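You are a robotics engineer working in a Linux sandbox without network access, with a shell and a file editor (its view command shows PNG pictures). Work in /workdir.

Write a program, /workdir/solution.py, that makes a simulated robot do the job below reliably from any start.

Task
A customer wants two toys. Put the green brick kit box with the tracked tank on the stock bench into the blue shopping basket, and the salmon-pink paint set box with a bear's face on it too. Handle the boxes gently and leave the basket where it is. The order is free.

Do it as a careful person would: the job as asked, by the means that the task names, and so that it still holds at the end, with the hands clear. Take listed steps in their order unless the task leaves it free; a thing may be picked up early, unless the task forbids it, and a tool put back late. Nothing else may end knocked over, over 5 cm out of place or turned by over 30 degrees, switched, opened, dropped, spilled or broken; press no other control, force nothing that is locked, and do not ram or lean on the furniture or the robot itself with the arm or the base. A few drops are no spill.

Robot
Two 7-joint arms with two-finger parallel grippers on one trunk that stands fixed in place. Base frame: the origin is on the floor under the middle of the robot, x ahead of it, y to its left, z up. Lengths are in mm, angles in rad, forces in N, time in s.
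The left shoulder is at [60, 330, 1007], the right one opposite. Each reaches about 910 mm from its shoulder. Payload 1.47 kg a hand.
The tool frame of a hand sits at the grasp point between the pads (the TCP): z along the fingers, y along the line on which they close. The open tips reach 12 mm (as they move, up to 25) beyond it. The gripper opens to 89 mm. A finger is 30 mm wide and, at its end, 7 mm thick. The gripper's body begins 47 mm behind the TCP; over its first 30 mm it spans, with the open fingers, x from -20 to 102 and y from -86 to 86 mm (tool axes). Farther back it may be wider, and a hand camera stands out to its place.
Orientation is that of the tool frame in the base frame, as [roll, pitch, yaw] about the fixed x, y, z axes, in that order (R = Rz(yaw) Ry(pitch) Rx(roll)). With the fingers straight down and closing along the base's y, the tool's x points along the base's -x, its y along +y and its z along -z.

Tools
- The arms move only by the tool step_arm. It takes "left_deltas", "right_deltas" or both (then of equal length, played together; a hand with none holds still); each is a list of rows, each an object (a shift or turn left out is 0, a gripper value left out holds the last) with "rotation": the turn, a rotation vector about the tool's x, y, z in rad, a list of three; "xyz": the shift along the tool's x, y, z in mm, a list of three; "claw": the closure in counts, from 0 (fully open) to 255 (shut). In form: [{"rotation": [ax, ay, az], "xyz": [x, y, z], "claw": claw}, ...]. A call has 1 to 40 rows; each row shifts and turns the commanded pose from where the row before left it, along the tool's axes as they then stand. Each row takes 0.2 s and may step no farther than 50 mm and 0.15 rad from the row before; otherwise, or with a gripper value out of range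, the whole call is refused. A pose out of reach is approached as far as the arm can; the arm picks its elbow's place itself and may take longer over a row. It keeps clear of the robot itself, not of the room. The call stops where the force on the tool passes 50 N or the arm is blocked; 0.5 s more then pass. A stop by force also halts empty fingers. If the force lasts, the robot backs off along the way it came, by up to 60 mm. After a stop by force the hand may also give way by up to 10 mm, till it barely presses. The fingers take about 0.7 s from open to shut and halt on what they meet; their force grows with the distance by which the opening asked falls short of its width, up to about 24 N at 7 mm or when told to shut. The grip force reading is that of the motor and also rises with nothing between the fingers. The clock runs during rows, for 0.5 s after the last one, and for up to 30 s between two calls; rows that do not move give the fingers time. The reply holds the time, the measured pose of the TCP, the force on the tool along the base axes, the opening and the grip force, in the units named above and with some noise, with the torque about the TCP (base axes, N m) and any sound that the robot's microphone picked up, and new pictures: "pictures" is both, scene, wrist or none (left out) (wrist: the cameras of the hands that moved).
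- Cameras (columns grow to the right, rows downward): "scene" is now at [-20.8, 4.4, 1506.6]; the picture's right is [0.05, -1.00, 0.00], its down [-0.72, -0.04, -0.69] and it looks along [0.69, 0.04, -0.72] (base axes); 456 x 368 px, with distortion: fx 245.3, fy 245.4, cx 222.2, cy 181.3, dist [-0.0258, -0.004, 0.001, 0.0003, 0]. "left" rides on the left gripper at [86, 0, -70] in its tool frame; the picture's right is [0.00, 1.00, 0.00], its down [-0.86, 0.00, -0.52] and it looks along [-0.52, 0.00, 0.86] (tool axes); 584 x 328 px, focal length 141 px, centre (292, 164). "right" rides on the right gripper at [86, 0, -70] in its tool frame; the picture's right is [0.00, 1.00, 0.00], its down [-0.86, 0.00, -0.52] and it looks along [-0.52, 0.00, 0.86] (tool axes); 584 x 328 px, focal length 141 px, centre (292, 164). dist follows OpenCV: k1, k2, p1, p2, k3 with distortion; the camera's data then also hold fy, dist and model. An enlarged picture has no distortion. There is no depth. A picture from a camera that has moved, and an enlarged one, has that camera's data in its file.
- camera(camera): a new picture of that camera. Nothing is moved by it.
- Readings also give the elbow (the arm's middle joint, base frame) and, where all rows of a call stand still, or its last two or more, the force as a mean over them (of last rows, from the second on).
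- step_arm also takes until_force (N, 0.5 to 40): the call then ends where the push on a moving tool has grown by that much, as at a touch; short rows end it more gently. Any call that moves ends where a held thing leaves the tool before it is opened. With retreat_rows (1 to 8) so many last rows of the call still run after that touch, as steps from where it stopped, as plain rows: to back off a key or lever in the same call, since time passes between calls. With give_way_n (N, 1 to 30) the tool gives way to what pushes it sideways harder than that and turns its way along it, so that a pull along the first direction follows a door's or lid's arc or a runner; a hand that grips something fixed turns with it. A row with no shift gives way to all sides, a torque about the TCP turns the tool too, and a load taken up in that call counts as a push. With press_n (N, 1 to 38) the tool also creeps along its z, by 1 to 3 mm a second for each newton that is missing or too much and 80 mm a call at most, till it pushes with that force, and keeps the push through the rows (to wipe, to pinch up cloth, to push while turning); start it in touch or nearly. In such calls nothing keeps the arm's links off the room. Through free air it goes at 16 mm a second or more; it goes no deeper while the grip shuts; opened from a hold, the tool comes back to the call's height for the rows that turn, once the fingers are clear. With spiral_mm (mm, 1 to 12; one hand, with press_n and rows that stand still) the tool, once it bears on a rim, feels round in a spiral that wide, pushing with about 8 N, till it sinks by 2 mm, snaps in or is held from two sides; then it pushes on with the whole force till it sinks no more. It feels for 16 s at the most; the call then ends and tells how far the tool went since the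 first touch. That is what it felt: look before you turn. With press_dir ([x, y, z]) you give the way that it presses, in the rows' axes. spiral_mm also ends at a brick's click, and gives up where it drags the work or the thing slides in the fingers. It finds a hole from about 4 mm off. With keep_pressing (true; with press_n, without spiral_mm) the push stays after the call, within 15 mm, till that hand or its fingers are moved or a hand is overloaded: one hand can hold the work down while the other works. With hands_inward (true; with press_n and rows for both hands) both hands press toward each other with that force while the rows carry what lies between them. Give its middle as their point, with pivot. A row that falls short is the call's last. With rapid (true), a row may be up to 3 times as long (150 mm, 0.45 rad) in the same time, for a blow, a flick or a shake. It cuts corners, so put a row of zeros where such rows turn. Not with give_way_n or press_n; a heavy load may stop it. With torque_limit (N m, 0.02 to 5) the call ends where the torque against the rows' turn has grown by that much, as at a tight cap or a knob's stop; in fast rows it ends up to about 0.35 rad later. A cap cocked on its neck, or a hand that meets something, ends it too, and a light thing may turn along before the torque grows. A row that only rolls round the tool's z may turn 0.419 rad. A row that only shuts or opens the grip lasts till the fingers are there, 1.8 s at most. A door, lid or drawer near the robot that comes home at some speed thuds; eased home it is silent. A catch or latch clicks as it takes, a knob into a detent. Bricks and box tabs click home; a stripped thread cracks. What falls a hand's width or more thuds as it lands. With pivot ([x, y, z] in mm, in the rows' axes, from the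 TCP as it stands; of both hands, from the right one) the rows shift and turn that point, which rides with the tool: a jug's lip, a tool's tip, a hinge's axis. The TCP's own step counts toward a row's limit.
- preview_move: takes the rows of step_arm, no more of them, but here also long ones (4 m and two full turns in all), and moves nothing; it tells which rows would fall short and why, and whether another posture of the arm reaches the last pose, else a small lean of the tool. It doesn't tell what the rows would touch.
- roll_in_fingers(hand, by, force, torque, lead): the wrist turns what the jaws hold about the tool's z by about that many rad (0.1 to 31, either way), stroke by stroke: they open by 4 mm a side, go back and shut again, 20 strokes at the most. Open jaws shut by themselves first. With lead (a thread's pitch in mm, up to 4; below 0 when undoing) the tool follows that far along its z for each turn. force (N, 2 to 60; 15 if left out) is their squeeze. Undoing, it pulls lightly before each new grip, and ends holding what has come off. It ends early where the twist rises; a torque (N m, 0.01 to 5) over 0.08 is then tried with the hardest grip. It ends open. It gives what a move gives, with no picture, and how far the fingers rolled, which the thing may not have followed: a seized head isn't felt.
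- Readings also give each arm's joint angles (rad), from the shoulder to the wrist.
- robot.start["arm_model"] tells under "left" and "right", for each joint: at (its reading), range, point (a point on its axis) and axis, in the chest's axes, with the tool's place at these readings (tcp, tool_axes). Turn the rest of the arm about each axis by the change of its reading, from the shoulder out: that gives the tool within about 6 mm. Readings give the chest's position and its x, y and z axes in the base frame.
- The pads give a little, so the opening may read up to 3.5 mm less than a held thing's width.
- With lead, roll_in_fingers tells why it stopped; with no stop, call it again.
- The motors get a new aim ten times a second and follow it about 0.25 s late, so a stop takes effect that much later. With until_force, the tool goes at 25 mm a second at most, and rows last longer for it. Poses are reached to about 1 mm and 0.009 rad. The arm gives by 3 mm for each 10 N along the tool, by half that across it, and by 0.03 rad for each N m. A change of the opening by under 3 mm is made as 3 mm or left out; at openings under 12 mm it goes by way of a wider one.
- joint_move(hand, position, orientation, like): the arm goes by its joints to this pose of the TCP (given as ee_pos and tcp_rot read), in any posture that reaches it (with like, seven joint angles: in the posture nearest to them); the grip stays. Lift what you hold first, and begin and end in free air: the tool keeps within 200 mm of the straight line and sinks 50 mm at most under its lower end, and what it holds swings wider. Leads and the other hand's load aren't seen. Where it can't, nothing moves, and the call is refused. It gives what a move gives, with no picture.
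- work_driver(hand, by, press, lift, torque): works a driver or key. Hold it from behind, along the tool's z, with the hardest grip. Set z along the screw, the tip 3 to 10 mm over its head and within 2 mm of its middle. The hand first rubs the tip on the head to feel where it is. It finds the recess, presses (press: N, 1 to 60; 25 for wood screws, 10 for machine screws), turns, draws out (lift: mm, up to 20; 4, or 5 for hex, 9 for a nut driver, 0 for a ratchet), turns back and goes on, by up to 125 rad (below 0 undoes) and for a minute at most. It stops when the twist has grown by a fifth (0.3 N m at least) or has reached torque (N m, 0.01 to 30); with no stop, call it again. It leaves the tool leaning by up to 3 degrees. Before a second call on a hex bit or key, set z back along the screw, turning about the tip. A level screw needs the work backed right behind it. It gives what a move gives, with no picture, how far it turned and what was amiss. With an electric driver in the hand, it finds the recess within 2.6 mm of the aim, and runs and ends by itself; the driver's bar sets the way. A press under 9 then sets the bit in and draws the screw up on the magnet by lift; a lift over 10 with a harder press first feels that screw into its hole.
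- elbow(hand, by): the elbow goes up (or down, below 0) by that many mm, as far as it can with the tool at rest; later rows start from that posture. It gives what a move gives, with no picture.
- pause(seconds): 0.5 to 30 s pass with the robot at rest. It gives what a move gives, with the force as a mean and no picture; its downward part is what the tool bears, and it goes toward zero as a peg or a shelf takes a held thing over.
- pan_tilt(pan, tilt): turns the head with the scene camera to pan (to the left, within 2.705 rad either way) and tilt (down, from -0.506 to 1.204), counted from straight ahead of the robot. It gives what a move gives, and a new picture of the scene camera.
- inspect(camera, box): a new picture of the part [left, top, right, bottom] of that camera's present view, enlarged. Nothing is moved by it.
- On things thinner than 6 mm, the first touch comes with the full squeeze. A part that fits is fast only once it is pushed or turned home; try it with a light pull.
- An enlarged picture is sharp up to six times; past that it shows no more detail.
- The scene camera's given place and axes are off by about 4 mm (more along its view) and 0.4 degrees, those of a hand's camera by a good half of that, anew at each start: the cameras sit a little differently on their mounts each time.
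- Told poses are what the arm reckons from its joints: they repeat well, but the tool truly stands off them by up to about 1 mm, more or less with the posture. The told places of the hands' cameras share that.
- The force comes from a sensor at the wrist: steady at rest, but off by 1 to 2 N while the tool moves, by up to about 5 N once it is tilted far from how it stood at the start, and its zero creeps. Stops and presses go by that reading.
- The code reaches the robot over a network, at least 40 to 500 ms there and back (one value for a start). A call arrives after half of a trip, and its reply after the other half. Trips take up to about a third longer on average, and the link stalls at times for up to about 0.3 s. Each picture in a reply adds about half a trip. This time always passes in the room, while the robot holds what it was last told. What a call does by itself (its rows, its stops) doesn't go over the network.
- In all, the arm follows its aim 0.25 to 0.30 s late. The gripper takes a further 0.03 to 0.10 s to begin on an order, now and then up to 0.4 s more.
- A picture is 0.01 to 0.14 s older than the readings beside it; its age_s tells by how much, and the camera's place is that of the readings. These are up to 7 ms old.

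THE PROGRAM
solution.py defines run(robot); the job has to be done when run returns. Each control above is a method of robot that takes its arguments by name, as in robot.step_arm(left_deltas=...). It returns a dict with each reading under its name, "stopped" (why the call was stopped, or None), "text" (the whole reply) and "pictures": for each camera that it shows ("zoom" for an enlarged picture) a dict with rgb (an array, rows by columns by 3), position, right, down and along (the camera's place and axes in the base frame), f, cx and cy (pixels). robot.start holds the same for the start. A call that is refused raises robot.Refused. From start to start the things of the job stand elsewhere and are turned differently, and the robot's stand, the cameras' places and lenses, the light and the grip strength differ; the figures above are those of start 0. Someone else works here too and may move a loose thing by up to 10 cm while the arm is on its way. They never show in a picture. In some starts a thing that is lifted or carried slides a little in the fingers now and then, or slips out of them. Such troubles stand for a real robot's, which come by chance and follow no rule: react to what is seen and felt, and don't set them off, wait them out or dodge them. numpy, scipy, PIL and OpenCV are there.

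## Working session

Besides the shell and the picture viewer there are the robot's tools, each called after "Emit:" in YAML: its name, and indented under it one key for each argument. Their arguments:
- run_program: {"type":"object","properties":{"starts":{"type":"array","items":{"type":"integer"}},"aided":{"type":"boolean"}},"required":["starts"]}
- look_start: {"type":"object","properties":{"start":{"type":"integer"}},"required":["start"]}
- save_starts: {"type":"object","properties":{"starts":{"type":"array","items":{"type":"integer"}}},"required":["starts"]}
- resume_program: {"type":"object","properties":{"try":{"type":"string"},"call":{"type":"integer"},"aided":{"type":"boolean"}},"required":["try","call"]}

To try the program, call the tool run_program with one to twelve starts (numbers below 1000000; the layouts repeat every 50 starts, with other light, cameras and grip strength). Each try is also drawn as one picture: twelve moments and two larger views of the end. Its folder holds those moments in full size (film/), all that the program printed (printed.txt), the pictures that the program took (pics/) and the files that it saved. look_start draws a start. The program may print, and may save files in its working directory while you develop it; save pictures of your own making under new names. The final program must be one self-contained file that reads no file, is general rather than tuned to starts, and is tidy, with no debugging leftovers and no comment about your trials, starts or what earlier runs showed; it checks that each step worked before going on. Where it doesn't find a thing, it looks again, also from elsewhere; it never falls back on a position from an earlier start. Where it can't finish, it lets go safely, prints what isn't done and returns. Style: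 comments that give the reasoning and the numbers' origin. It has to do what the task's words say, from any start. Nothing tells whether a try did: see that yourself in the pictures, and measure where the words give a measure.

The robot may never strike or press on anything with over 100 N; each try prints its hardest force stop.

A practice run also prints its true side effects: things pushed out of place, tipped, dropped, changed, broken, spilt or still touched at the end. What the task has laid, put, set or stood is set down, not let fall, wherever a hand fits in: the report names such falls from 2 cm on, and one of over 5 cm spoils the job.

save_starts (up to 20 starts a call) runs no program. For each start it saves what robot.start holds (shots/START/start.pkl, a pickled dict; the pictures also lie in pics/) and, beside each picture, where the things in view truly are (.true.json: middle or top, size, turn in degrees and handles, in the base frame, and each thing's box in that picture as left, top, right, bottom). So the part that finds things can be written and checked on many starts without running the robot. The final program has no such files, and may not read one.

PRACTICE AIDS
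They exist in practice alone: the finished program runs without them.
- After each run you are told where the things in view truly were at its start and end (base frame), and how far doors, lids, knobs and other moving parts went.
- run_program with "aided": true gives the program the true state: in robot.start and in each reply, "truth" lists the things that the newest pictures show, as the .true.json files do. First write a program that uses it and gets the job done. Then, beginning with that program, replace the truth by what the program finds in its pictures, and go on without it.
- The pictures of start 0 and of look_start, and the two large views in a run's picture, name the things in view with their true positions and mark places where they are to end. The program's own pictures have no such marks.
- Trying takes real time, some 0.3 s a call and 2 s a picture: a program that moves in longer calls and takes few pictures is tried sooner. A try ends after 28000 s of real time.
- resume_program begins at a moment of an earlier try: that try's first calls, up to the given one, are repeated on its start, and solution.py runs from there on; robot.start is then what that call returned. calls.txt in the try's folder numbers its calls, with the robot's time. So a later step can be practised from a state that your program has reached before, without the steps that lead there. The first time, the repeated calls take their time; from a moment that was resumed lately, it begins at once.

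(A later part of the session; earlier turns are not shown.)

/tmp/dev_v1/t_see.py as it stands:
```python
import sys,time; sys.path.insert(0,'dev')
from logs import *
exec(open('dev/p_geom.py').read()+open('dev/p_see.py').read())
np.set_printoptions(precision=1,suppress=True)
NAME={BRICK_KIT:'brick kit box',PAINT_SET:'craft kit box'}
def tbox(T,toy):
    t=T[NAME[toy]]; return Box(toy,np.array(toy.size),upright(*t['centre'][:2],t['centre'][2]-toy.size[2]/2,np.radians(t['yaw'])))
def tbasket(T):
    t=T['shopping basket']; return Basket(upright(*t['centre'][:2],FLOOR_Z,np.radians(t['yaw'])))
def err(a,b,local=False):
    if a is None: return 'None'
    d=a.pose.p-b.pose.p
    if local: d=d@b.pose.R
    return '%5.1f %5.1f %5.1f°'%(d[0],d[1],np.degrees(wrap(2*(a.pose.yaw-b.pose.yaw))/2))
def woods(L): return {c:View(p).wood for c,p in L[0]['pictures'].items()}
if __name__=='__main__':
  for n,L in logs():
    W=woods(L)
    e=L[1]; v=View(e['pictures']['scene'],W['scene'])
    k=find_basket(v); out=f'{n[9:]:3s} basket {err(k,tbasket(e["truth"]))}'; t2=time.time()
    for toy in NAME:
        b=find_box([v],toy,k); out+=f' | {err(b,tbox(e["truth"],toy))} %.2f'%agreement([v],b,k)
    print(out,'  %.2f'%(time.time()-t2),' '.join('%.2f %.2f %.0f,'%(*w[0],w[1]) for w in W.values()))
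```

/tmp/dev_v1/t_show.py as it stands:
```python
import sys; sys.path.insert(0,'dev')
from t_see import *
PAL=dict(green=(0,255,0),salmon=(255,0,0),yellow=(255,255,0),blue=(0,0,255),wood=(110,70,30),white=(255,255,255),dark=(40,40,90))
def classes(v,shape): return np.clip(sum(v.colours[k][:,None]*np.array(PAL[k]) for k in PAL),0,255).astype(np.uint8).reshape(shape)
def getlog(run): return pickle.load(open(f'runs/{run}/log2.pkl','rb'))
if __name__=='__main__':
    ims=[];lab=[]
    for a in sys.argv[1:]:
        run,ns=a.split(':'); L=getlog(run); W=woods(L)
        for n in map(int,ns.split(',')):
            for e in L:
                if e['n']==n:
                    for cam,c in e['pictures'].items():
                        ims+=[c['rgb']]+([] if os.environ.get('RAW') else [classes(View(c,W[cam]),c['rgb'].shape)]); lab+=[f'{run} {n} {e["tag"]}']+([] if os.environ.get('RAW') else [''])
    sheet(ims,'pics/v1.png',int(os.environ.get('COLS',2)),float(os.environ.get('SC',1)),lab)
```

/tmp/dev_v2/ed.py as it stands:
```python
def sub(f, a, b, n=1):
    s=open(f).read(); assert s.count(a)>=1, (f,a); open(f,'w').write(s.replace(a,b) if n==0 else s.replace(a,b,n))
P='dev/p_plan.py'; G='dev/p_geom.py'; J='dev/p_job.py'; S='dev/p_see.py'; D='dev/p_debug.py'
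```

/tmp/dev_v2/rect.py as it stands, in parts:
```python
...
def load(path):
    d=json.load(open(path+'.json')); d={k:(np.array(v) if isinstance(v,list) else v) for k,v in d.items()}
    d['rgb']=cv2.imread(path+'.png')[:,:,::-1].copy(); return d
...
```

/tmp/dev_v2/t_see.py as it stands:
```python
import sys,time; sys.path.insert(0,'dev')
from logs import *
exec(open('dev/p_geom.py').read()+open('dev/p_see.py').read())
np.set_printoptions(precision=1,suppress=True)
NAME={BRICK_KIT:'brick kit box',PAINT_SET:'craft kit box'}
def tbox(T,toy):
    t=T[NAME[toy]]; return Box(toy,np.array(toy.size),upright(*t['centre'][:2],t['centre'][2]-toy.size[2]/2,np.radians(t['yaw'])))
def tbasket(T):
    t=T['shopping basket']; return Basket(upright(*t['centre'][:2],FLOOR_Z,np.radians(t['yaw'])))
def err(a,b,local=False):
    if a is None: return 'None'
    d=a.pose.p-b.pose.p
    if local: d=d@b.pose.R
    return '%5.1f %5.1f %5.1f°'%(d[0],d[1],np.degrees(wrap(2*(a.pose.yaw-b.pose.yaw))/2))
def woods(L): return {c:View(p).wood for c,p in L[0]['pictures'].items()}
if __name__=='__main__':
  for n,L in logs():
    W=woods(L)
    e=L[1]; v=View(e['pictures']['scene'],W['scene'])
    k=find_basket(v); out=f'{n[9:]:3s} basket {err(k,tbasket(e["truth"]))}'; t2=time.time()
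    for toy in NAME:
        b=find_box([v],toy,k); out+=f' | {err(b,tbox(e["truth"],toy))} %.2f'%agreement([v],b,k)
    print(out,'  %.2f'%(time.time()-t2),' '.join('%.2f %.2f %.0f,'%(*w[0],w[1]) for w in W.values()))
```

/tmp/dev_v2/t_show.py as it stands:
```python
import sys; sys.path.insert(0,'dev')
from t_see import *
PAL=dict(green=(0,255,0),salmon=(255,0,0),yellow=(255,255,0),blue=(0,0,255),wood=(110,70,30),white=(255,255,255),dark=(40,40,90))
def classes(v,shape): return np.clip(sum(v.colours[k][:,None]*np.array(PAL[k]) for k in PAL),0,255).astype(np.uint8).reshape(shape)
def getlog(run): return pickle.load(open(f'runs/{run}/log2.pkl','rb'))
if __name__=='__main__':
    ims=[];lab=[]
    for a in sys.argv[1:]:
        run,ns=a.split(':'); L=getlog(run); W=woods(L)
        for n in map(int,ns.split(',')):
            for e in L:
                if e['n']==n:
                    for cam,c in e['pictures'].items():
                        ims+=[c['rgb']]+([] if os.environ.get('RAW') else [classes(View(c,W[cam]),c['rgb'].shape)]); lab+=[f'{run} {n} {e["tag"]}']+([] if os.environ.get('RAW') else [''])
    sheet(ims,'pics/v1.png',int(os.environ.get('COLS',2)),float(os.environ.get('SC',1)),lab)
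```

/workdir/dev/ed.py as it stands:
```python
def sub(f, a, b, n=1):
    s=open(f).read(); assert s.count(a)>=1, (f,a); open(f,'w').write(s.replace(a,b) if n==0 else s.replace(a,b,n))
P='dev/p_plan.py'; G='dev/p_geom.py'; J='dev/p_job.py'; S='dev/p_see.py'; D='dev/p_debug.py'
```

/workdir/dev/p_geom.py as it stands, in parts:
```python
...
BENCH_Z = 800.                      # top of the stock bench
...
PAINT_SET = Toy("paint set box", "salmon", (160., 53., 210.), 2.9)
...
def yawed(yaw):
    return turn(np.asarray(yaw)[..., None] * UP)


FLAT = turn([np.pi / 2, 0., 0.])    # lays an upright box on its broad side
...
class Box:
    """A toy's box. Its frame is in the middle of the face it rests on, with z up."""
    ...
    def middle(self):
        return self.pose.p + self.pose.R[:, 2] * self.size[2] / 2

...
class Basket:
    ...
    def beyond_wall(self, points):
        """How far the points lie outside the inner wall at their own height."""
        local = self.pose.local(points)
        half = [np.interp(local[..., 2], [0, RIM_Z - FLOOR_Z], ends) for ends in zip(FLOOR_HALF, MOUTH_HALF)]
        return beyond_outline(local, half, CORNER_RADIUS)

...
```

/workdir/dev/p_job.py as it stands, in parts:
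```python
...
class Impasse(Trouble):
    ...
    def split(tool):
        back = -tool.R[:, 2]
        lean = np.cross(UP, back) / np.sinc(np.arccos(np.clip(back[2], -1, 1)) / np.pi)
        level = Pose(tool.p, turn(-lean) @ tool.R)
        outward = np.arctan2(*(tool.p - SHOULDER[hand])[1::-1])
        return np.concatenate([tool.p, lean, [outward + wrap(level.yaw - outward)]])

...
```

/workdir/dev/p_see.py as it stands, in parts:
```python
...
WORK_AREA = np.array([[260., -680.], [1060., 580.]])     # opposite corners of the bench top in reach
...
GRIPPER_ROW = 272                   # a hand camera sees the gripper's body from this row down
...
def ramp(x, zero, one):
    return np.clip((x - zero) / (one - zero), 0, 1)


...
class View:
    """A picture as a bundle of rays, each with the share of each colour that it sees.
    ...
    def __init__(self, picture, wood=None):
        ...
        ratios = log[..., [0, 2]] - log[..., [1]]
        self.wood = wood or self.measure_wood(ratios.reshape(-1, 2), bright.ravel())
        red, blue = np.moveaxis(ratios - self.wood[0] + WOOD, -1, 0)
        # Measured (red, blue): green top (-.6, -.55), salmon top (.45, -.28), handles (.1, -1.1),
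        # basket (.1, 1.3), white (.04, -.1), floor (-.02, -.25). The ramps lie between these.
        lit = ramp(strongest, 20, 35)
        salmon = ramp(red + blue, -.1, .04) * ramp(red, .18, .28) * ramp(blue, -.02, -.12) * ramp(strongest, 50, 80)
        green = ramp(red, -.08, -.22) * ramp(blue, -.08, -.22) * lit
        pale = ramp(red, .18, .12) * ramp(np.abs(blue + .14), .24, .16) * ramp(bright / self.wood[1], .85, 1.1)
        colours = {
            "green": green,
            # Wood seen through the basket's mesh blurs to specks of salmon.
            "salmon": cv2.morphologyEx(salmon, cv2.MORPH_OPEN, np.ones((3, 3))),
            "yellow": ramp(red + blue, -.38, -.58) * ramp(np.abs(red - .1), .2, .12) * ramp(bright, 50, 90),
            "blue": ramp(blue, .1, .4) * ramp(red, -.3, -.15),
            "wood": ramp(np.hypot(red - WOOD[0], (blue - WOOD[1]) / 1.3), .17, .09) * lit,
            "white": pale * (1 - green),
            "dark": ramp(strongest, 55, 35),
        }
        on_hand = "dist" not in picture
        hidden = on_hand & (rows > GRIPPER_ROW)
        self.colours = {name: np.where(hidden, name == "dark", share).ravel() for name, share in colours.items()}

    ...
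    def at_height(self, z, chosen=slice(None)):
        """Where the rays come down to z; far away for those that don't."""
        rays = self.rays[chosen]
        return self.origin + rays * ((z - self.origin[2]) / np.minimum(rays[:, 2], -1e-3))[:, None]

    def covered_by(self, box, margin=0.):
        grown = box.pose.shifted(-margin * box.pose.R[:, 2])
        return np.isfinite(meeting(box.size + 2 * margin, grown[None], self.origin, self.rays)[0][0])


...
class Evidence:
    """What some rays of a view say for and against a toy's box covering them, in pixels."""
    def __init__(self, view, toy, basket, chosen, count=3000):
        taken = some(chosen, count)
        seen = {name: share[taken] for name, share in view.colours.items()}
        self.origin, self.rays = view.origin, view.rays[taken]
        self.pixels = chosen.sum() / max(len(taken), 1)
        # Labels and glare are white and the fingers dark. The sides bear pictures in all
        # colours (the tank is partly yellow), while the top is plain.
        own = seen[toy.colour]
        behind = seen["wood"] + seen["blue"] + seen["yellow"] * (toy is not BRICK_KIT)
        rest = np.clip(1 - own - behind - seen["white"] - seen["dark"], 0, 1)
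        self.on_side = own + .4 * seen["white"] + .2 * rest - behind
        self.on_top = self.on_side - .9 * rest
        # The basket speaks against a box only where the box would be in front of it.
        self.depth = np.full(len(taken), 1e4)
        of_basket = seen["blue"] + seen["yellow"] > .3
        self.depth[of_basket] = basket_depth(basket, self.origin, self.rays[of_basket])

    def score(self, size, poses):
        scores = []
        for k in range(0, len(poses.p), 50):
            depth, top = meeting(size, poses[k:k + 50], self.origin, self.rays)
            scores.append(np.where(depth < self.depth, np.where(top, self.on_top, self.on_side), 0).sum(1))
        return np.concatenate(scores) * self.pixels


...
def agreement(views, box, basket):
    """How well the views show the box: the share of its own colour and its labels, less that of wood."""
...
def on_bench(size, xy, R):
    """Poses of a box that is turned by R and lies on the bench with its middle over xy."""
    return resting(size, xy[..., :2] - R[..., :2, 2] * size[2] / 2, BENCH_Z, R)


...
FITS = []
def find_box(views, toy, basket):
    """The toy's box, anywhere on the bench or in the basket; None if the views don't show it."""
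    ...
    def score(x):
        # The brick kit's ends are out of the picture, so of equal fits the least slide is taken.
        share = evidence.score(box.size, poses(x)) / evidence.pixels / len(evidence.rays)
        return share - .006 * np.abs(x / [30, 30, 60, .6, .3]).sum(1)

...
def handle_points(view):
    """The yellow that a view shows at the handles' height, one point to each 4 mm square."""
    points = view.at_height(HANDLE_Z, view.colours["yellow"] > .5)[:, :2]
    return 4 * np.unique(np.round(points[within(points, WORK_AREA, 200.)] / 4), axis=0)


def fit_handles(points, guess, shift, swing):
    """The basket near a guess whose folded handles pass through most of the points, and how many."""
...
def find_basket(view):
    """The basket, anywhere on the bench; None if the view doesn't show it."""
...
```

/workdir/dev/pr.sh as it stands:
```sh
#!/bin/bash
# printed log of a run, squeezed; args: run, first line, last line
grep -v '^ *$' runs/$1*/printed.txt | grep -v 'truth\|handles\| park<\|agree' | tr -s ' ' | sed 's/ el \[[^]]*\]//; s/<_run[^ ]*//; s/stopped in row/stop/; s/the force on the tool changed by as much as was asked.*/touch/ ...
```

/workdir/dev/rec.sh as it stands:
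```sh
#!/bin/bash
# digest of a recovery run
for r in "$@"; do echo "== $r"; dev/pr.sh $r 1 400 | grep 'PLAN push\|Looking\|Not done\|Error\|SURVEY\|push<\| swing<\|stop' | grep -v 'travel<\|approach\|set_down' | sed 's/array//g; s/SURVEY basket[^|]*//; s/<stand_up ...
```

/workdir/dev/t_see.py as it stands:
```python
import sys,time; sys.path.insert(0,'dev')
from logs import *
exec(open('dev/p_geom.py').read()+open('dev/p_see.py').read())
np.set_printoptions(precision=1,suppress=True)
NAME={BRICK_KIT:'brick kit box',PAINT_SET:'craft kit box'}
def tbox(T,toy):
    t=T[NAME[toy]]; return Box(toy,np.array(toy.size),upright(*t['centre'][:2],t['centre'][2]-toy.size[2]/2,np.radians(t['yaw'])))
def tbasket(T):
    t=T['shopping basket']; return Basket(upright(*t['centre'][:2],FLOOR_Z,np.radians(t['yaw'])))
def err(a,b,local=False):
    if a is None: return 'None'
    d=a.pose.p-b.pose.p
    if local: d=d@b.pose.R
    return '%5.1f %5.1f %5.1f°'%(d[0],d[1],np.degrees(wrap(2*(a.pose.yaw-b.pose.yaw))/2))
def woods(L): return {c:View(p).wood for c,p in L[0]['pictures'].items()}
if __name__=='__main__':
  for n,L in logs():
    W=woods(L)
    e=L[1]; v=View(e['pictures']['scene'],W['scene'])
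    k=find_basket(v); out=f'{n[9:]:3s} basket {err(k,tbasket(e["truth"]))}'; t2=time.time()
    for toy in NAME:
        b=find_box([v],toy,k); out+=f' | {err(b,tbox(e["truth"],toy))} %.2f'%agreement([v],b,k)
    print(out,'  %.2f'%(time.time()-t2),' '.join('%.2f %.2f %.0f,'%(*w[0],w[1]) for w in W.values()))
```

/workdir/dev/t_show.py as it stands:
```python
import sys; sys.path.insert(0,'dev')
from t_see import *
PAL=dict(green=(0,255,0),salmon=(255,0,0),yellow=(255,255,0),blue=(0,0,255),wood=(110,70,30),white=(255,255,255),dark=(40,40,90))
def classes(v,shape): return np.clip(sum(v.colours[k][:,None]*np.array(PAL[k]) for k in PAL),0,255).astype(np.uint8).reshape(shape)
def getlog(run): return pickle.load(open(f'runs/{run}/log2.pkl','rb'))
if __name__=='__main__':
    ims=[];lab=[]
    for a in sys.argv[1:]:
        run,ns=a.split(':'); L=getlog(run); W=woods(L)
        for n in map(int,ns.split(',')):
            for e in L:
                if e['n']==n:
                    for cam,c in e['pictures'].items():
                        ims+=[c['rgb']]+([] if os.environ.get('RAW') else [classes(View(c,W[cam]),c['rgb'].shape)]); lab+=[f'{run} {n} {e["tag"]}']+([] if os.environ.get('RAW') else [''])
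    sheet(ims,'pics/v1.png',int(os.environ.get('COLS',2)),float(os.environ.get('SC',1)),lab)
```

```bash
cd /workdir; dev/rec.sh 027 028
```

```text
== 027
| green [603.8 -71.6 900 ] yaw 4.2 tilt 0 h200 | salmon [345.5 394.7 826.5] yaw -102.6 tilt 90 h210
PLAN push [345.5 394.7 826.5] yaw -102.6 tilt 0 h53 edge 294 now inf push 29.4 (([403.1, 499.7, 843 ]), ([418.1, 432.9, 843 ]), ([77.4, 61.8, 0 ]))
 11 174.8 l push [404, 499, 843] F [0.0, -0.3, 0.1] w 88.9 0.0
 12 178.5 l push [418, 433, 843] F [0.4, 0.4, 0.6] w 88.9 0.7
 13 187.3 l push [418, 434, 1043] F [0.0, -0.1, -0.4] w 88.9 0.0
| green [602.2 -68.1 900 ] yaw 3.6 tilt 0 h200 | salmon [225.1 398.5 826.5] yaw 84.5 tilt 90 h210
PLAN push [225.1 398.5 826.5] yaw 84.5 tilt 0 h53 edge 294 now inf push 45.0 None
Looking again: the paint set box lies where it can't be stood up
| green [602.4 -68.2 900 ] yaw 4.0 tilt 0 h200 | salmon [217.7 401 826.5] yaw 81.1 tilt 90 h210
PLAN push [217.7 401 826.5] yaw 81.1 tilt 0 h53 edge 294 now inf push 45.0 None
Looking again: the paint set box lies where it can't be stood up
| green [605.2 -67.5 900 ] yaw 4.4 tilt 0 h200 | salmon [179.3 377.7 870.4] yaw -3.8 tilt 52 h160
Not done: the paint set box is not in the basket.
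== 028
| green [ 578.7 -484.6 865.5] yaw 46.7 tilt 75 h280 | salmon [780.6 196.1 905 ] yaw 11.5 tilt 0 h210
PLAN push [ 578.7 -484.6 830 ] yaw 46.7 tilt 0 h60 edge 346 now inf push 8.9 (([ 739.1, -574 , 860.4]), ([ 605.7, -371.6, 860.4]), ([-43.3, -10.4, 35 
 10 138.8 r push [740, -574, 904] F [0.3, 0.5, -0.5] w 88.9 0.0
 11 147.0 r push [651, -420, 883] F [0.2, 0.6, -0.7] w 88.9 0.1 q7 1.1 stop 8 (right hand): touch
 12 155.2 r push [651, -421, 1070] F [0.4, 0.5, -0.7] w 88.9 0.1
Looking again: the fallen box doesn't slide
| green [ 495.3 -408.2 830 ] yaw -21.7 tilt 90 h200 | salmon [780.8 197 905 ] yaw 10.9 tilt 0 h210
PLAN push [ 495.3 -408.2 830 ] yaw -21.7 tilt 0 h60 edge 345 now inf push 6.1 (([ 676.9, -432 , 855.7]), ([ 611.7, -390.1, 855.7]), ([-21.7, -15.1, 20
 26 203.2 r push [677, -431, 855] F [0.1, 0.2, -0.4] w 88.9 0.0
 27 206.9 r push [612, -391, 856] F [1.8, 0.4, 2.1] w 88.9 0.1
 28 215.5 r push [611, -391, 1056] F [0.0, 0.3, -0.5] w 88.9 0.0
| green [ 438.3 -395.1 830 ] yaw -16.7 tilt 90 h200 | salmon [779 196.8 905 ] yaw 10.6 tilt 0 h210
PLAN push [ 438.3 -395.1 830 ] yaw -16.7 tilt 0 h60 edge 347 now 0.1 push 5.1 (([ 614.6, -416.6, 850 ]), ([ 586.1, -405.7, 850 ]), ([-16.7, -15.8, 0 ]
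 43 266.1 r swing [300, -438, 829] F [-3.2, 1.4, 0.0] w 88.9 0.1
Looking again: the fallen box didn't come up
| green [ 462.9 -381.2 830 ] yaw -30.5 tilt 90 h200 | salmon [780.2 195.7 905 ] yaw 11.9 tilt 0 h210
PLAN push [ 462.9 -381.2 830 ] yaw -30.5 tilt 0 h60 edge 345 now inf push 6.7 (([ 636.6, -431.2, 850 ]), ([ 568.8, -349.9, 850 ]), ([-30.5, -17.7, 0 ]
 59 317.6 r push [636, -432, 848] F [-0.1, 0.1, 0.0] w 88.9 0.2
 60 322.6 r push [569, -350, 850] F [1.2, -1.0, 0.7] w 88.9 0.2
 61 331.2 r push [569, -351, 1050] F [0.1, 0.0, 0.1] w 88.9 0.0
| green [ 399.9 -353.3 846.4] yaw 74.0 tilt 83 h280 | salmon [780.7 196.9 905 ] yaw 10.8 tilt 0 h210
PLAN push [ 399.9 -353.3 830 ] yaw 74.0 tilt 0 h60 edge 345 now 0.0 push 5.4 (([ 568.1, -401.4, 850 ]), ([ 539.3, -393.2, 850 ]), ([-16., -16., 0.]))
 76 381.1 r swing [262, -398, 831] F [-2.6, 1.5, 1.4] w 88.9 0.1
Looking again: the fallen box didn't come up
| green [ 428 -338.3 830 ] yaw -25.0 tilt 90 h200 | salmon [780.6 196.6 905 ] yaw 12.1 tilt 0 h210
PLAN push [ 428 -338.3 830 ] yaw -25.0 tilt 0 h60 edge 346 now 1.9 push 6.1 (([ 605.6, -371.5, 850 ]), ([ 557.6, -337.4, 850 ]), ([-25 , -20.5, 0 ]))
 93 435.6 r swing [283, -360, 830] F [-3.2, 1.8, -0.1] w 88.9 0.3
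Looking again: the fallen box didn't come up
| green [ 443.2 -341.9 830 ] yaw -40.4 tilt 90 h200 | salmon [786.8 198.6 905 ] yaw 12.1 tilt 0 h210
| green [ 444.6 -340 830 ] yaw -41.5 tilt 90 h200 | salmon [614.6 22.8 905 ] yaw -7.4 tilt 0 h210
Not done: the brick kit box is not in the basket.
```

```bash
cd /workdir; export OMP_NUM_THREADS=1; dev/pr.sh 027 | grep -n 'look_from' | head; python3 - <<'E'
import pickle
for r in ('027_start117','028_start113'):
    print([(e['n'],next(iter(e['pictures']))[0]) for e in pickle.load(open(f'runs/{r}/log2.pkl','rb'))][:16])
E
sed -i 's/W\[cam\]/W.get(cam)/' dev/t_show.py; python3 dev/t_show.py 027_start117:16,18,20
```

```text
1: 2 140.4 r travel<look_from_above<sur [555, -46, 1230] F [0.8, 0.2, 0.3] w 71.9 0.0 q7 -0.2 
2: 5 151.6 l travel<look_from_above<sur [298, 388, 1230] F [0.2, 0.4, -0.1] w 88.9 0.0 q7 -0.3 
4: 7 159.7 l travel<look_from_above<sta [380, 386, 1231] F [0.2, 0.2, 0.1] w 88.9 0.0 q7 -0.3 
14: 19 201.4 l travel<look_from_above<sur [555, 6, 1228] F [0.3, 0.2, -0.2] w 88.9 0.0 q7 -0.1 
15: 21 220.9 l travel<look_from_above<sur [286, 364, 1230] F [0.1, -0.1, 0.0] w 88.9 0.1 q7 -0.2 
17: 23 228.1 l travel<look_from_above<sta [381, 389, 1230] F [0.2, 0.0, 0.2] w 88.9 0.2 q7 -0.2 
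21: 28 238.3 l travel<look_from_above<sur [555, 7, 1231] F [0.5, 0.4, 0.3] w 88.9 0.1 q7 -0.1 
22: 30 256.6 l travel<look_from_above<sur [304, 405, 1230] F [0.4, -0.3, 0.2] w 88.9 0.0 q7 -0.1 
24: 32 264.3 l travel<look_from_above<sta [381, 392, 1230] F [0.3, -0.1, -0.1] w 88.9 0.0 q7 -0.2 
28: 37 274.7 l travel<look_from_above<sur [554, 6, 1228] F [0.4, -0.2, -0.9] w 88.9 0.1 q7 -0.1 
[(0, 's'), (1, 's'), (3, 'r'), (6, 'l'), (8, 'l'), (18, 's'), (20, 'l'), (22, 'l'), (24, 'l'), (27, 's'), (29, 'l'), (31, 'l'), (33, 'l'), (36, 's'), (38, 'l')]
[(0, 's'), (1, 's'), (3, 'r'), (5, 'r'), (7, 'r'), (17, 's'), (19, 'r'), (21, 'r'), (23, 'r'), (33, 's'), (35, 'r'), (37, 'r'), (39, 'r'), (50, 's'), (52, 'r'), (54, 'r')]
```

View /workdir/pics/v1.png

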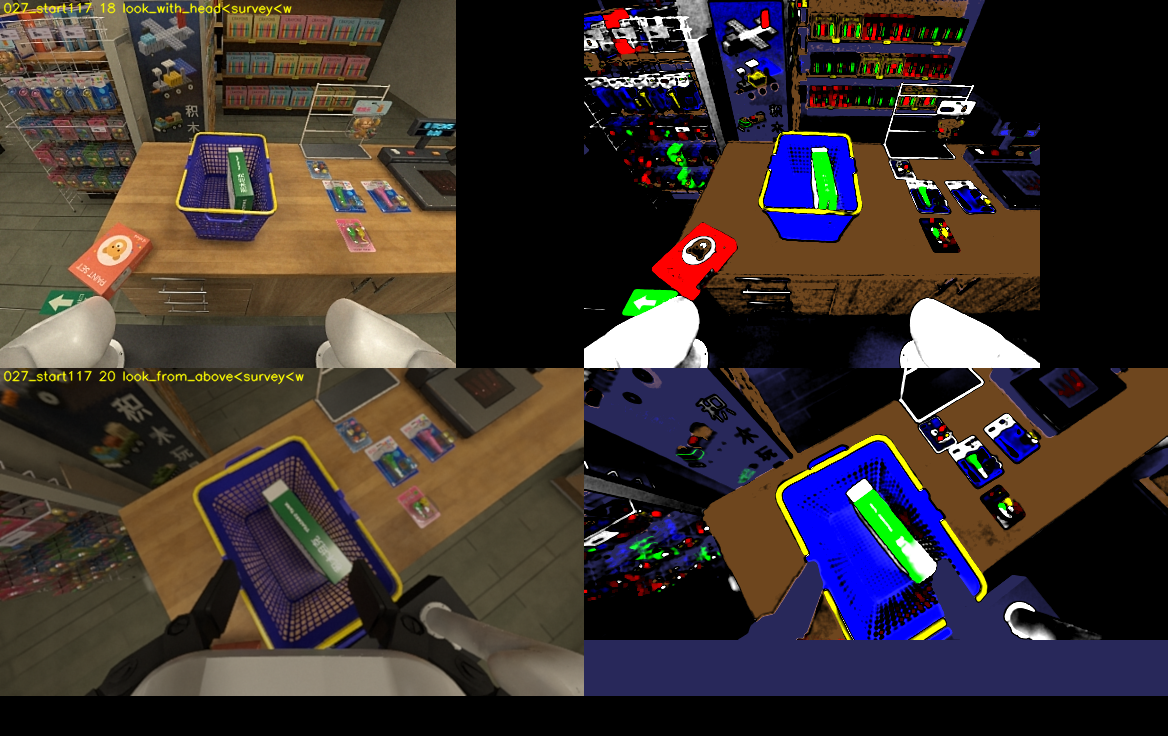

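```bash
cd /workdir; export OMP_NUM_THREADS=1; python3 dev/t_show.py 027_start117:22,24; cat dev/t_fall.py dev/t_all.py dev/logs.py
```

```text
# attitudes: scores of each hypothesis on logged surveys
import sys; sys.path.insert(0,'dev')
from t_see import *
from multiprocessing import Pool
cv2.setNumThreads(1)
def tilt(b): return np.degrees(np.arccos(np.clip(abs(b.pose.R[2,1]),0,1)))   # 0 = flat, 90 = standing
def work(f):
    L=pickle.load(open(f,'rb')); W=woods(L); n=f.split('/')[-2]; out=[]
    sets=[]
    if n[:3] in('012','013') and len(L)>5 and list(L[-1]['pictures'])==['scene']:
        sets=[(L[-4],L[-3]),(L[-4],L[-2])]
    else:
        sets=[(a,b) for a,b in zip(L,L[1:]) if a['tag'].startswith('look_with_head') and b['tag'].startswith('survey')][:int(os.environ.get('NS',3))]
    for a,b in sets:
        cam=next(iter(b['pictures'])); vs=[View(a['pictures']['scene'],W['scene']),View(b['pictures'][cam],W[cam])]
        k=find_basket(vs[0]); k,_=fit_handles(handle_points(vs[1]),k.pose,25.,.08)
        for toy in NAME:
            FITS.clear(); t0=time.time(); box=find_box(vs,toy,k); t=b['truth'][NAME[toy]]
            d=np.full(3,999.) if box is None else box.middle-t['centre']
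            fits=next((f for f in FITS if any(b_ is box for _,b_ in f)),FITS[-1]); others=[agreement(vs,max(f,key=lambda x:x[0])[1],k) for f in FITS if f is not fits]; top=max(s for s,_ in fits)
            odd=t['tilt']>3 or box is None or np.abs(d).max()>14 or box.pose.R[2,2]<.999 or box.size[0]!=toy.size[0]
            out.append((odd,f"{n[:3]}_{n[9:]:3s} {b['n']:3d} {cam[0]} {toy.colour[0]} true tilt {t['tilt']:2d} in={int(k.beyond_wall(np.array(t['centre']))<0)} err {d.round().astype(int)} "+('' if box is None else f'lean {90-tilt(box):2.0f} h{box.size[2]:.0f} ag {agreement(vs,box,k):.2f} ')+' '.join('%.2f'%(s/top) for s,_ in fits)+f' n{len(FITS)} {max(others+[0]):.2f}', fits[0][0]/max(s for s,_ in fits[1:]), 0 if box is None else agreement(vs,box,k)))
    return out
if __name__=='__main__':
    fs=sorted(sum((glob.glob(p) for p in sys.argv[1:]),[]))
    R=sum(Pool(2).map(work,fs,1),[])
    for r in R:
        if r[0]: print(r[1])
    ok=[r for r in R if not r[0]]
    print(len(ok),'plain; margins',np.sort([r[2] for r in ok])[:6].round(2).tolist(),'agree',np.sort([r[3] for r in ok])[:6].round(2).tolist())
# offline check of survey and hover fits on every logged run
import sys; sys.path.insert(0,'dev')
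from t_see import *
from multiprocessing import Pool
cv2.setNumThreads(1)
def work(f):
    L=pickle.load(open(f,'rb')); W=woods(L); n=f.split('/')[-2]; out=[]; head=None; ns=0
    rng=np.random.default_rng(0)
    def rec(kind,e,toy,b,views,k):
        t=tbox(e['truth'],toy)
        if e['truth'][NAME[toy]]['tilt']>2 or t.pose.p[2]>815: return
        d=np.full(3,999.) if b is None else np.append(((b.pose.p-t.pose.p)@t.pose.R)[:2],np.degrees(wrap(2*(b.pose.yaw-t.pose.yaw))/2))
        out.append((kind+' '+toy.colour+(' in' if k.holds(t) else ''),n,e.get('n',e['tag']),d,0 if b is None else agreement(views,b,k)))
    for e in L[1:]:
        cam=next(iter(e['pictures'])); tag=e['tag']
        if cam=='zoom': continue
        if cam=='scene' and (tag.startswith(('survey','look_with_head','after'))):
            if ns>=int(os.environ.get("NS",4)): continue
            v=View(e['pictures'][cam],W[cam]); k=find_basket(v); head=v; ns+=1
            tk=tbasket(e['truth']); out.append(('head basket',n,e.get('n'),np.append((k.pose.p-tk.pose.p)[:2],np.degrees(wrap(2*(k.pose.yaw-tk.pose.yaw))/2)),1))
            for toy in NAME: rec('head',e,toy,find_box([v],toy,k),[v],k)
        elif cam!='scene' and tag.startswith('survey') and head is not None:
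            v=View(e['pictures'][cam],W[cam]); k,_=fit_handles(handle_points(v),k.pose,25.,.08)
            out.append(('hand basket',n,e.get('n'),np.append((k.pose.p-tk.pose.p)[:2],np.degrees(wrap(2*(k.pose.yaw-tk.pose.yaw))/2)),1))
            for toy in NAME: rec('both',e,toy,find_box([head,v],toy,k),[head,v],k)
            head=None
        elif cam!='scene' and tag.startswith(('hover','approach')):
            toy=BRICK_KIT if cam=='right' else PAINT_SET; t=tbox(e['truth'],toy)
            if e['now'][cam+'_ee_pos'][2]<1050: continue
            v=View(e['pictures'][cam],W[cam]); k=tbasket(e['truth'])
            b=refit_box([v],replace(t,pose=t.pose@upright(*rng.uniform(-10,10,2),0,.04)),k,25.,.2)[0]
            rec('hover',e,toy,b,[v],k)
    return out
if __name__=='__main__':
    fs=sorted(sum((glob.glob(p) for p in (sys.argv[1:] or ['runs/*/log*.pkl'])),[]))
    R=sum(Pool(2).map(work,fs,1),[])
    for kind in sorted({r[0] for r in R}):
        rs=[r for r in R if r[0]==kind]; D=np.array([r[3] for r in rs]); lim=[22,14,6] if 'head' in kind else [12,7,4] if 'both' in kind else [6,5,2]
        bad=(np.abs(D)>lim).any(1)
        print(f'{kind:16s} n={len(rs):3d} rms',np.sqrt((D[~bad]**2).mean(0)),'agree min %.2f'%min(r[4] for r in rs))
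        for r,b in zip(rs,bad):
            if b: print('      ',r[1],r[2],r[3],'%.2f'%r[4])
import pickle, glob, numpy as np, cv2, os
def logs(pattern='runs/*/log.pkl'):
    for f in sorted(glob.glob(pattern)):
        yield f.split('/')[-2], pickle.load(open(f,'rb'))
def sheet(ims, out, cols=3, scale=1., labels=None):
    ims=[cv2.resize(np.ascontiguousarray(i),None,fx=scale,fy=scale,interpolation=cv2.INTER_CUBIC if scale>1 else cv2.INTER_AREA) for i in ims]
    W=max(i.shape[1] for i in ims);H=max(i.shape[0] for i in ims)
    m=np.zeros((H*((len(ims)+cols-1)//cols),W*cols,3),np.uint8)
    for k,i in enumerate(ims):
        if i.ndim==2: i=np.dstack([i]*3)
        y,x=(k//cols)*H,(k%cols)*W
        m[y:y+i.shape[0],x:x+i.shape[1]]=i
        if labels: cv2.putText(m,labels[k],(x+3,y+12),0,.42,(255,255,0),1,cv2.LINE_AA)
    cv2.imwrite(out,m[:,:,::-1])
from rect import proj
def draw(c, boxes, scale=3, crop=None):
    im=cv2.resize(c['rgb'],None,fx=scale,fy=scale,interpolation=cv2.INTER_CUBIC)
    pts=[]
    for b,col in boxes:
        g=np.array([[x,y,z] for x in(-.5,.5) for y in(-.5,.5) for z in(0,1)])*b.size
        P=b.pose.place(g)
        for i in range(8):
            for j in (1,2,4):
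                if not i&j:
                    Q=P[i]+np.linspace(0,1,30)[:,None]*(P[i+j]-P[i]); Q=Q[(Q-c['position'])@c['along']>15]
                    if len(Q)<2: continue
                    q=proj(c,Q)*scale-.5; pts.append(q)
                    cv2.polylines(im,[(q*8).astype(np.int32)],False,col,1,cv2.LINE_AA,3)
    if crop:
        m=np.concatenate(pts).mean(0).astype(int); x=int(np.clip(m[0]-crop//2,0,im.shape[1]-crop)); y=int(np.clip(m[1]-crop//2,0,im.shape[0]-crop)); im=im[y:y+crop,x:x+crop]
    return im
```

View /workdir/pics/v1.png

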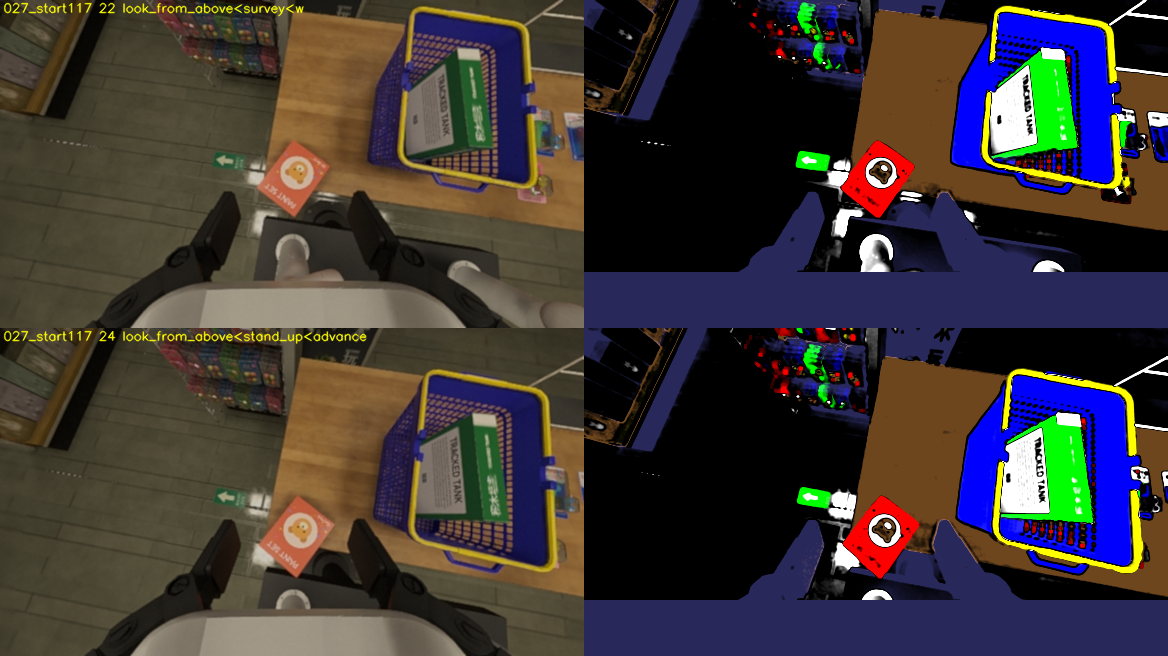

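```bash
cd /workdir; export OMP_NUM_THREADS=1; grep 'agree' runs/027*/printed.txt | tr -s ' ' | head -12; cat > /tmp/a.py <<'E'
import sys; sys.path.insert(0,'dev')
from t_see import *
L={e['n']:e for e in pickle.load(open('runs/027_start117/log2.pkl','rb'))}
vs=[View(next(iter(L[n]['pictures'].values()))) for n in (18,20,22)]
k=tbasket(L[22]['truth']); t=L[22]['truth'][NAME[PAINT_SET]]; size=np.array(PAINT_SET.size)
T=Box(PAINT_SET,size,on_bench(size,np.array(t['centre']),yawed(np.radians(t['yaw']))@FLAT))
B=Box(PAINT_SET,size,on_bench(size,np.array([225.,398,0]),yawed(np.radians(84.5))@FLAT))
for b in (T,B):
    print(b.middle,[Evidence(v,PAINT_SET,k,v.covered_by(b,30)).score(size,b.pose[None]).round() for v in vs],[round(agreement([v],b,k),2) for v in vs], [v.covered_by(b).sum() for v in vs])
b=find_box(vs,PAINT_SET,k)
for f in FITS: print([(round(s),b.middle.round().tolist()) for s,b in f])
E
python3 /tmp/a.py
```

```text
 agree 0.94 green 2v [603.8 -71.6 900. ] yaw 4.2 tilt 0 h200
 agree 0.80 salmon 2v [346. 399.7 826.5] yaw 76.6 tilt 90 h210
 agree 0.79 salmon 3v [345.5 394.7 826.5] yaw -102.6 tilt 90 h210
 agree 0.89 green 2v [602.2 -68.1 900. ] yaw 3.6 tilt 0 h200
 agree 0.46 salmon 2v [194. 397.4 826.5] yaw -89.2 tilt 90 h210
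 agree 0.40 salmon 2v [174.6 380.1 869.9] yaw 1.4 tilt 52 h160
 agree 0.79 salmon 2v [336.8 371.3 826.5] yaw 61.1 tilt 90 h210
 agree 0.67 salmon 3v [225.1 398.5 826.5] yaw 84.5 tilt 90 h210
 agree 0.89 green 2v [602.4 -68.2 900. ] yaw 4.0 tilt 0 h200
 agree 0.48 salmon 2v [187.5 376.3 869.2] yaw -0.1 tilt 53 h160
 agree 0.53 salmon 2v [352.6 419.5 826.5] yaw 70.6 tilt 90 h210
 agree 0.65 salmon 3v [217.7 401. 826.5] yaw 81.1 tilt 90 h210
[338.  367.  826.5] [array([2560.]), array([0.]), array([1981.])] [np.float64(0.77), np.float64(-0.0), np.float64(0.77)] [np.int64(3494), np.int64(3060), np.int64(2855)]
[225.  398.  826.5] [array([2600.]), array([0.]), array([1720.])] [np.float64(0.62), np.float64(0.0), np.float64(0.61)] [np.int64(4818), np.int64(724), np.int64(3161)]
[(2311, [289.0, 339.0, 905.0]), (2923, [299.0, 342.0, 880.0]), (4461, [335.0, 369.0, 826.0]), (4038, [209.0, 379.0, 862.0]), (4088, [331.0, 366.0, 837.0])]
```

```bash
cd /workdir; export OMP_NUM_THREADS=1; cp dev/p_see.py /tmp/p_see_old.py; cat > dev/t_srv.py <<'E'
# every logged survey with a fallen box, and the first two of each run: found pose against the truth
import sys; sys.path.insert(0,'dev')
from t_see import *
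if os.environ.get('SEE'): exec(open(os.environ['SEE']).read())
from multiprocessing import Pool
cv2.setNumThreads(1)
def sets_of(L,n):
    if n[:3] in('012','013') and len(L)>5 and list(L[-1]['pictures'])==['scene']: return [[L[-4],L[-3]],[L[-4],L[-2]]]
    out=[]
    for i,a in enumerate(L[:-1]):
        if a['tag'].startswith('look_with_head') and 'survey' in L[i+1]['tag']:
            out.append(L[i:i+2])
            if i+2<len(L) and L[i+2]['tag'].startswith('look_from_above<survey'): out.append(L[i:i+3])
    return out
def work(f):
    L=pickle.load(open(f,'rb')); W=woods(L); n=f.split('/')[-2]; out=[]; seen=set(); plain=0
    for es in sets_of(L,n):
        T=es[-1]['truth']; vs=None
        for toy in NAME:
            t=T[NAME[toy]]; key=(toy.name,len(es),tuple(np.round(np.array(t['centre'])/15)))
            if key in seen or (t['tilt']<3 and (plain>=int(os.environ.get('NS',4)) or 16<=int(n[:3])<=28)): continue
            seen.add(key); plain+=t['tilt']<3
            if vs is None:
                vs=[View(p,W.get(c)) for e in es for c,p in e['pictures'].items()]
                k=find_basket(vs[0]); k,_=fit_handles(handle_points(vs[1]),k.pose,25.,.08)
            box=find_box(vs,toy,k); d=np.full(3,999.) if box is None else box.middle-t['centre']
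            out.append((f"{n[:3]}_{n[9:]} {es[-1]['n']} {len(es)}v {toy.colour[0]} tilt {t['tilt']} in={int(k.beyond_wall(np.array(t['centre']))<0)}",t['tilt'],d,0 if box is None else agreement(vs,box,k),box is not None and box.stands))
    return out
if __name__=='__main__':
    fs=sorted(sum((glob.glob(p) for p in sys.argv[1:]),[]))
    R=sum(Pool(2).map(work,fs,1),[])
    for name,rs in (('upright',[r for r in R if r[1]<3]),('fallen',[r for r in R if r[1]>=3])):
        D=np.array([r[2] for r in rs]).reshape(-1,3); bad=np.abs(D).max(1)>14
        print(name,len(rs),'rms',np.sqrt((D[~bad]**2).mean(0)),'agree',np.sort([r[3] for r in rs])[:6].round(2).tolist())
        for r,b in zip(rs,bad):
            if b: print('   ',r[0],r[2].round(),'%.2f'%r[3],r[4])
E
python3 - <<'E'
import sys; sys.path.insert(0,'dev')
from ed import *
sub(S,'''        pale = ramp(red, .18, .12) * ramp(np.abs(blue + .14), .24, .16) * ramp(bright / self.wood[1], .85, 1.1)
''','''        pale = ramp(red, .18, .12) * ramp(np.abs(blue + .14), .24, .16) * (1 - green)
        white = pale * ramp(bright / self.wood[1], .85, 1.1)
''')
sub(S,'''            "white": pale * (1 - green),
            "dark": ramp(strongest, 55, 35),
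        }
        on_hand = "dist" not in picture
        hidden = on_hand & (rows > GRIPPER_ROW)
''','''            "white": white,
            "floor": pale * ramp(bright / self.wood[1], .8, .65) * ramp(strongest, 35, 55),
            "dark": ramp(strongest, 55, 35),
        }
        # The robot's own parts tell nothing: its gripper, and what is white in front of the bench.
        on_hand = "dist" not in picture
        short = self.at_height(BENCH_Z)[:, 0].reshape(rows.shape) < WORK_AREA[0, 0]
        hidden = on_hand & (rows > GRIPPER_ROW) | short & (white > .1)
''')
sub(S,'''        rest = np.clip(1 - own - behind - seen["white"] - seen["dark"], 0, 1)
        self.on_side = own + .4 * seen["white"] + .2 * rest - behind
''','''        rest = np.clip(1 - own - behind - seen["white"] - seen["dark"], 0, 1)
        self.on_side = own + .4 * seen["white"] + .2 * rest - behind - .5 * seen["floor"]
''')
E
sed -i "s/dark=(40,40,90))/dark=(40,40,90),floor=(0,120,120))/" dev/t_show.py; python3 /tmp/a.py; python3 dev/t_show.py 027_start117:18,22 022_start112:1,5; (time python3 dev/t_srv.py 'runs/009*/log2.pkl' 'runs/01[0-8]*/log2.pkl' 'runs/02*/log2.pkl') 2>&1 | grep -v '^$\|user\|sys'
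```

```text
[338.  367.  826.5] [array([2556.]), array([0.]), array([1981.])] [np.float64(0.77), np.float64(-0.0), np.float64(0.77)] [np.int64(3494), np.int64(3060), np.int64(2855)]
[225.  398.  826.5] [array([1745.]), array([0.]), array([1087.])] [np.float64(0.59), np.float64(0.0), np.float64(0.55)] [np.int64(4818), np.int64(724), np.int64(3161)]
[(2203, [289.0, 326.0, 905.0]), (2784, [308.0, 333.0, 880.0]), (4500, [335.0, 370.0, 826.0]), (4000, [333.0, 363.0, 838.0]), (3812, [333.0, 366.0, 834.0])]
upright 73 rms [3.  3.4 1.8] agree [0.47, 0.47, 0.5, 0.52, 0.54, 0.54]
fallen 99 rms [3.  4.4 3.1] agree [0.49, 0.49, 0.49, 0.5, 0.5, 0.5]
    012_101 26 2v g tilt 74 in=0 [ 19. -47. -26.] 0.71 False
    013_100 26 2v g tilt 90 in=0 [  0. -26.  23.] 0.62 False
    013_118 26 2v g tilt 90 in=0 [ -2. -31.  -1.] 0.62 False
    017_101 3 2v g tilt 74 in=0 [ 24. -41. -26.] 0.65 False
    017_101 20 2v g tilt 77 in=0 [ 11. -39. -25.] 0.63 False
    017_101 22 3v g tilt 77 in=0 [  2. -18.   0.] 0.66 False
    020_105 56 2v g tilt 90 in=0 [ -3. -16.   0.] 0.69 False
    020_105 77 3v g tilt 85 in=0 [  1.  -8. -17.] 0.65 False
    020_105 90 2v g tilt 84 in=0 [  6. -13. -15.] 0.66 False
    020_105 92 3v g tilt 84 in=0 [  0.  -9. -15.] 0.64 False
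    020_105 107 2v g tilt 85 in=0 [ -6. -16. -15.] 0.58 False
    020_105 109 3v g tilt 85 in=0 [ -3. -24. -15.] 0.59 False
    022_112 3 2v g tilt 90 in=0 [ 2.  6. 15.] 0.50 False
    023_101 3 2v g tilt 74 in=0 [ 22. -42. -26.] 0.68 False
    023_101 5 3v g tilt 74 in=0 [ 11. -38. -26.] 0.69 False
    023_101 46 2v g tilt 75 in=0 [ 21. -45. -26.] 0.61 False
    023_101 48 3v g tilt 75 in=0 [ 16. -38. -26.] 0.64 False
    023_101 61 2v g tilt 80 in=0 [  2. -16. -22.] 0.65 False
    023_101 78 2v g tilt 76 in=0 [ 12. -11. -23.] 0.62 False
    023_101 80 3v g tilt 76 in=0 [  7.  -6. -23.] 0.62 False
    028_113 19 2v g tilt 80 in=0 [  3. -11. -17.] 0.68 False
    028_113 21 3v g tilt 80 in=0 [  1.  -3. -17.] 0.59 False
    028_113 35 2v g tilt 80 in=0 [  5. -12. -17.] 0.72 False
    028_113 37 3v g tilt 80 in=0 [ -1.  -9. -17.] 0.59 False
    028_113 87 3v g tilt 81 in=0 [ -2.  -0. -15.] 0.57 False
    028_113 102 2v g tilt 82 in=0 [ -4. -17. -14.] 0.57 False
real	7m53.743s
```

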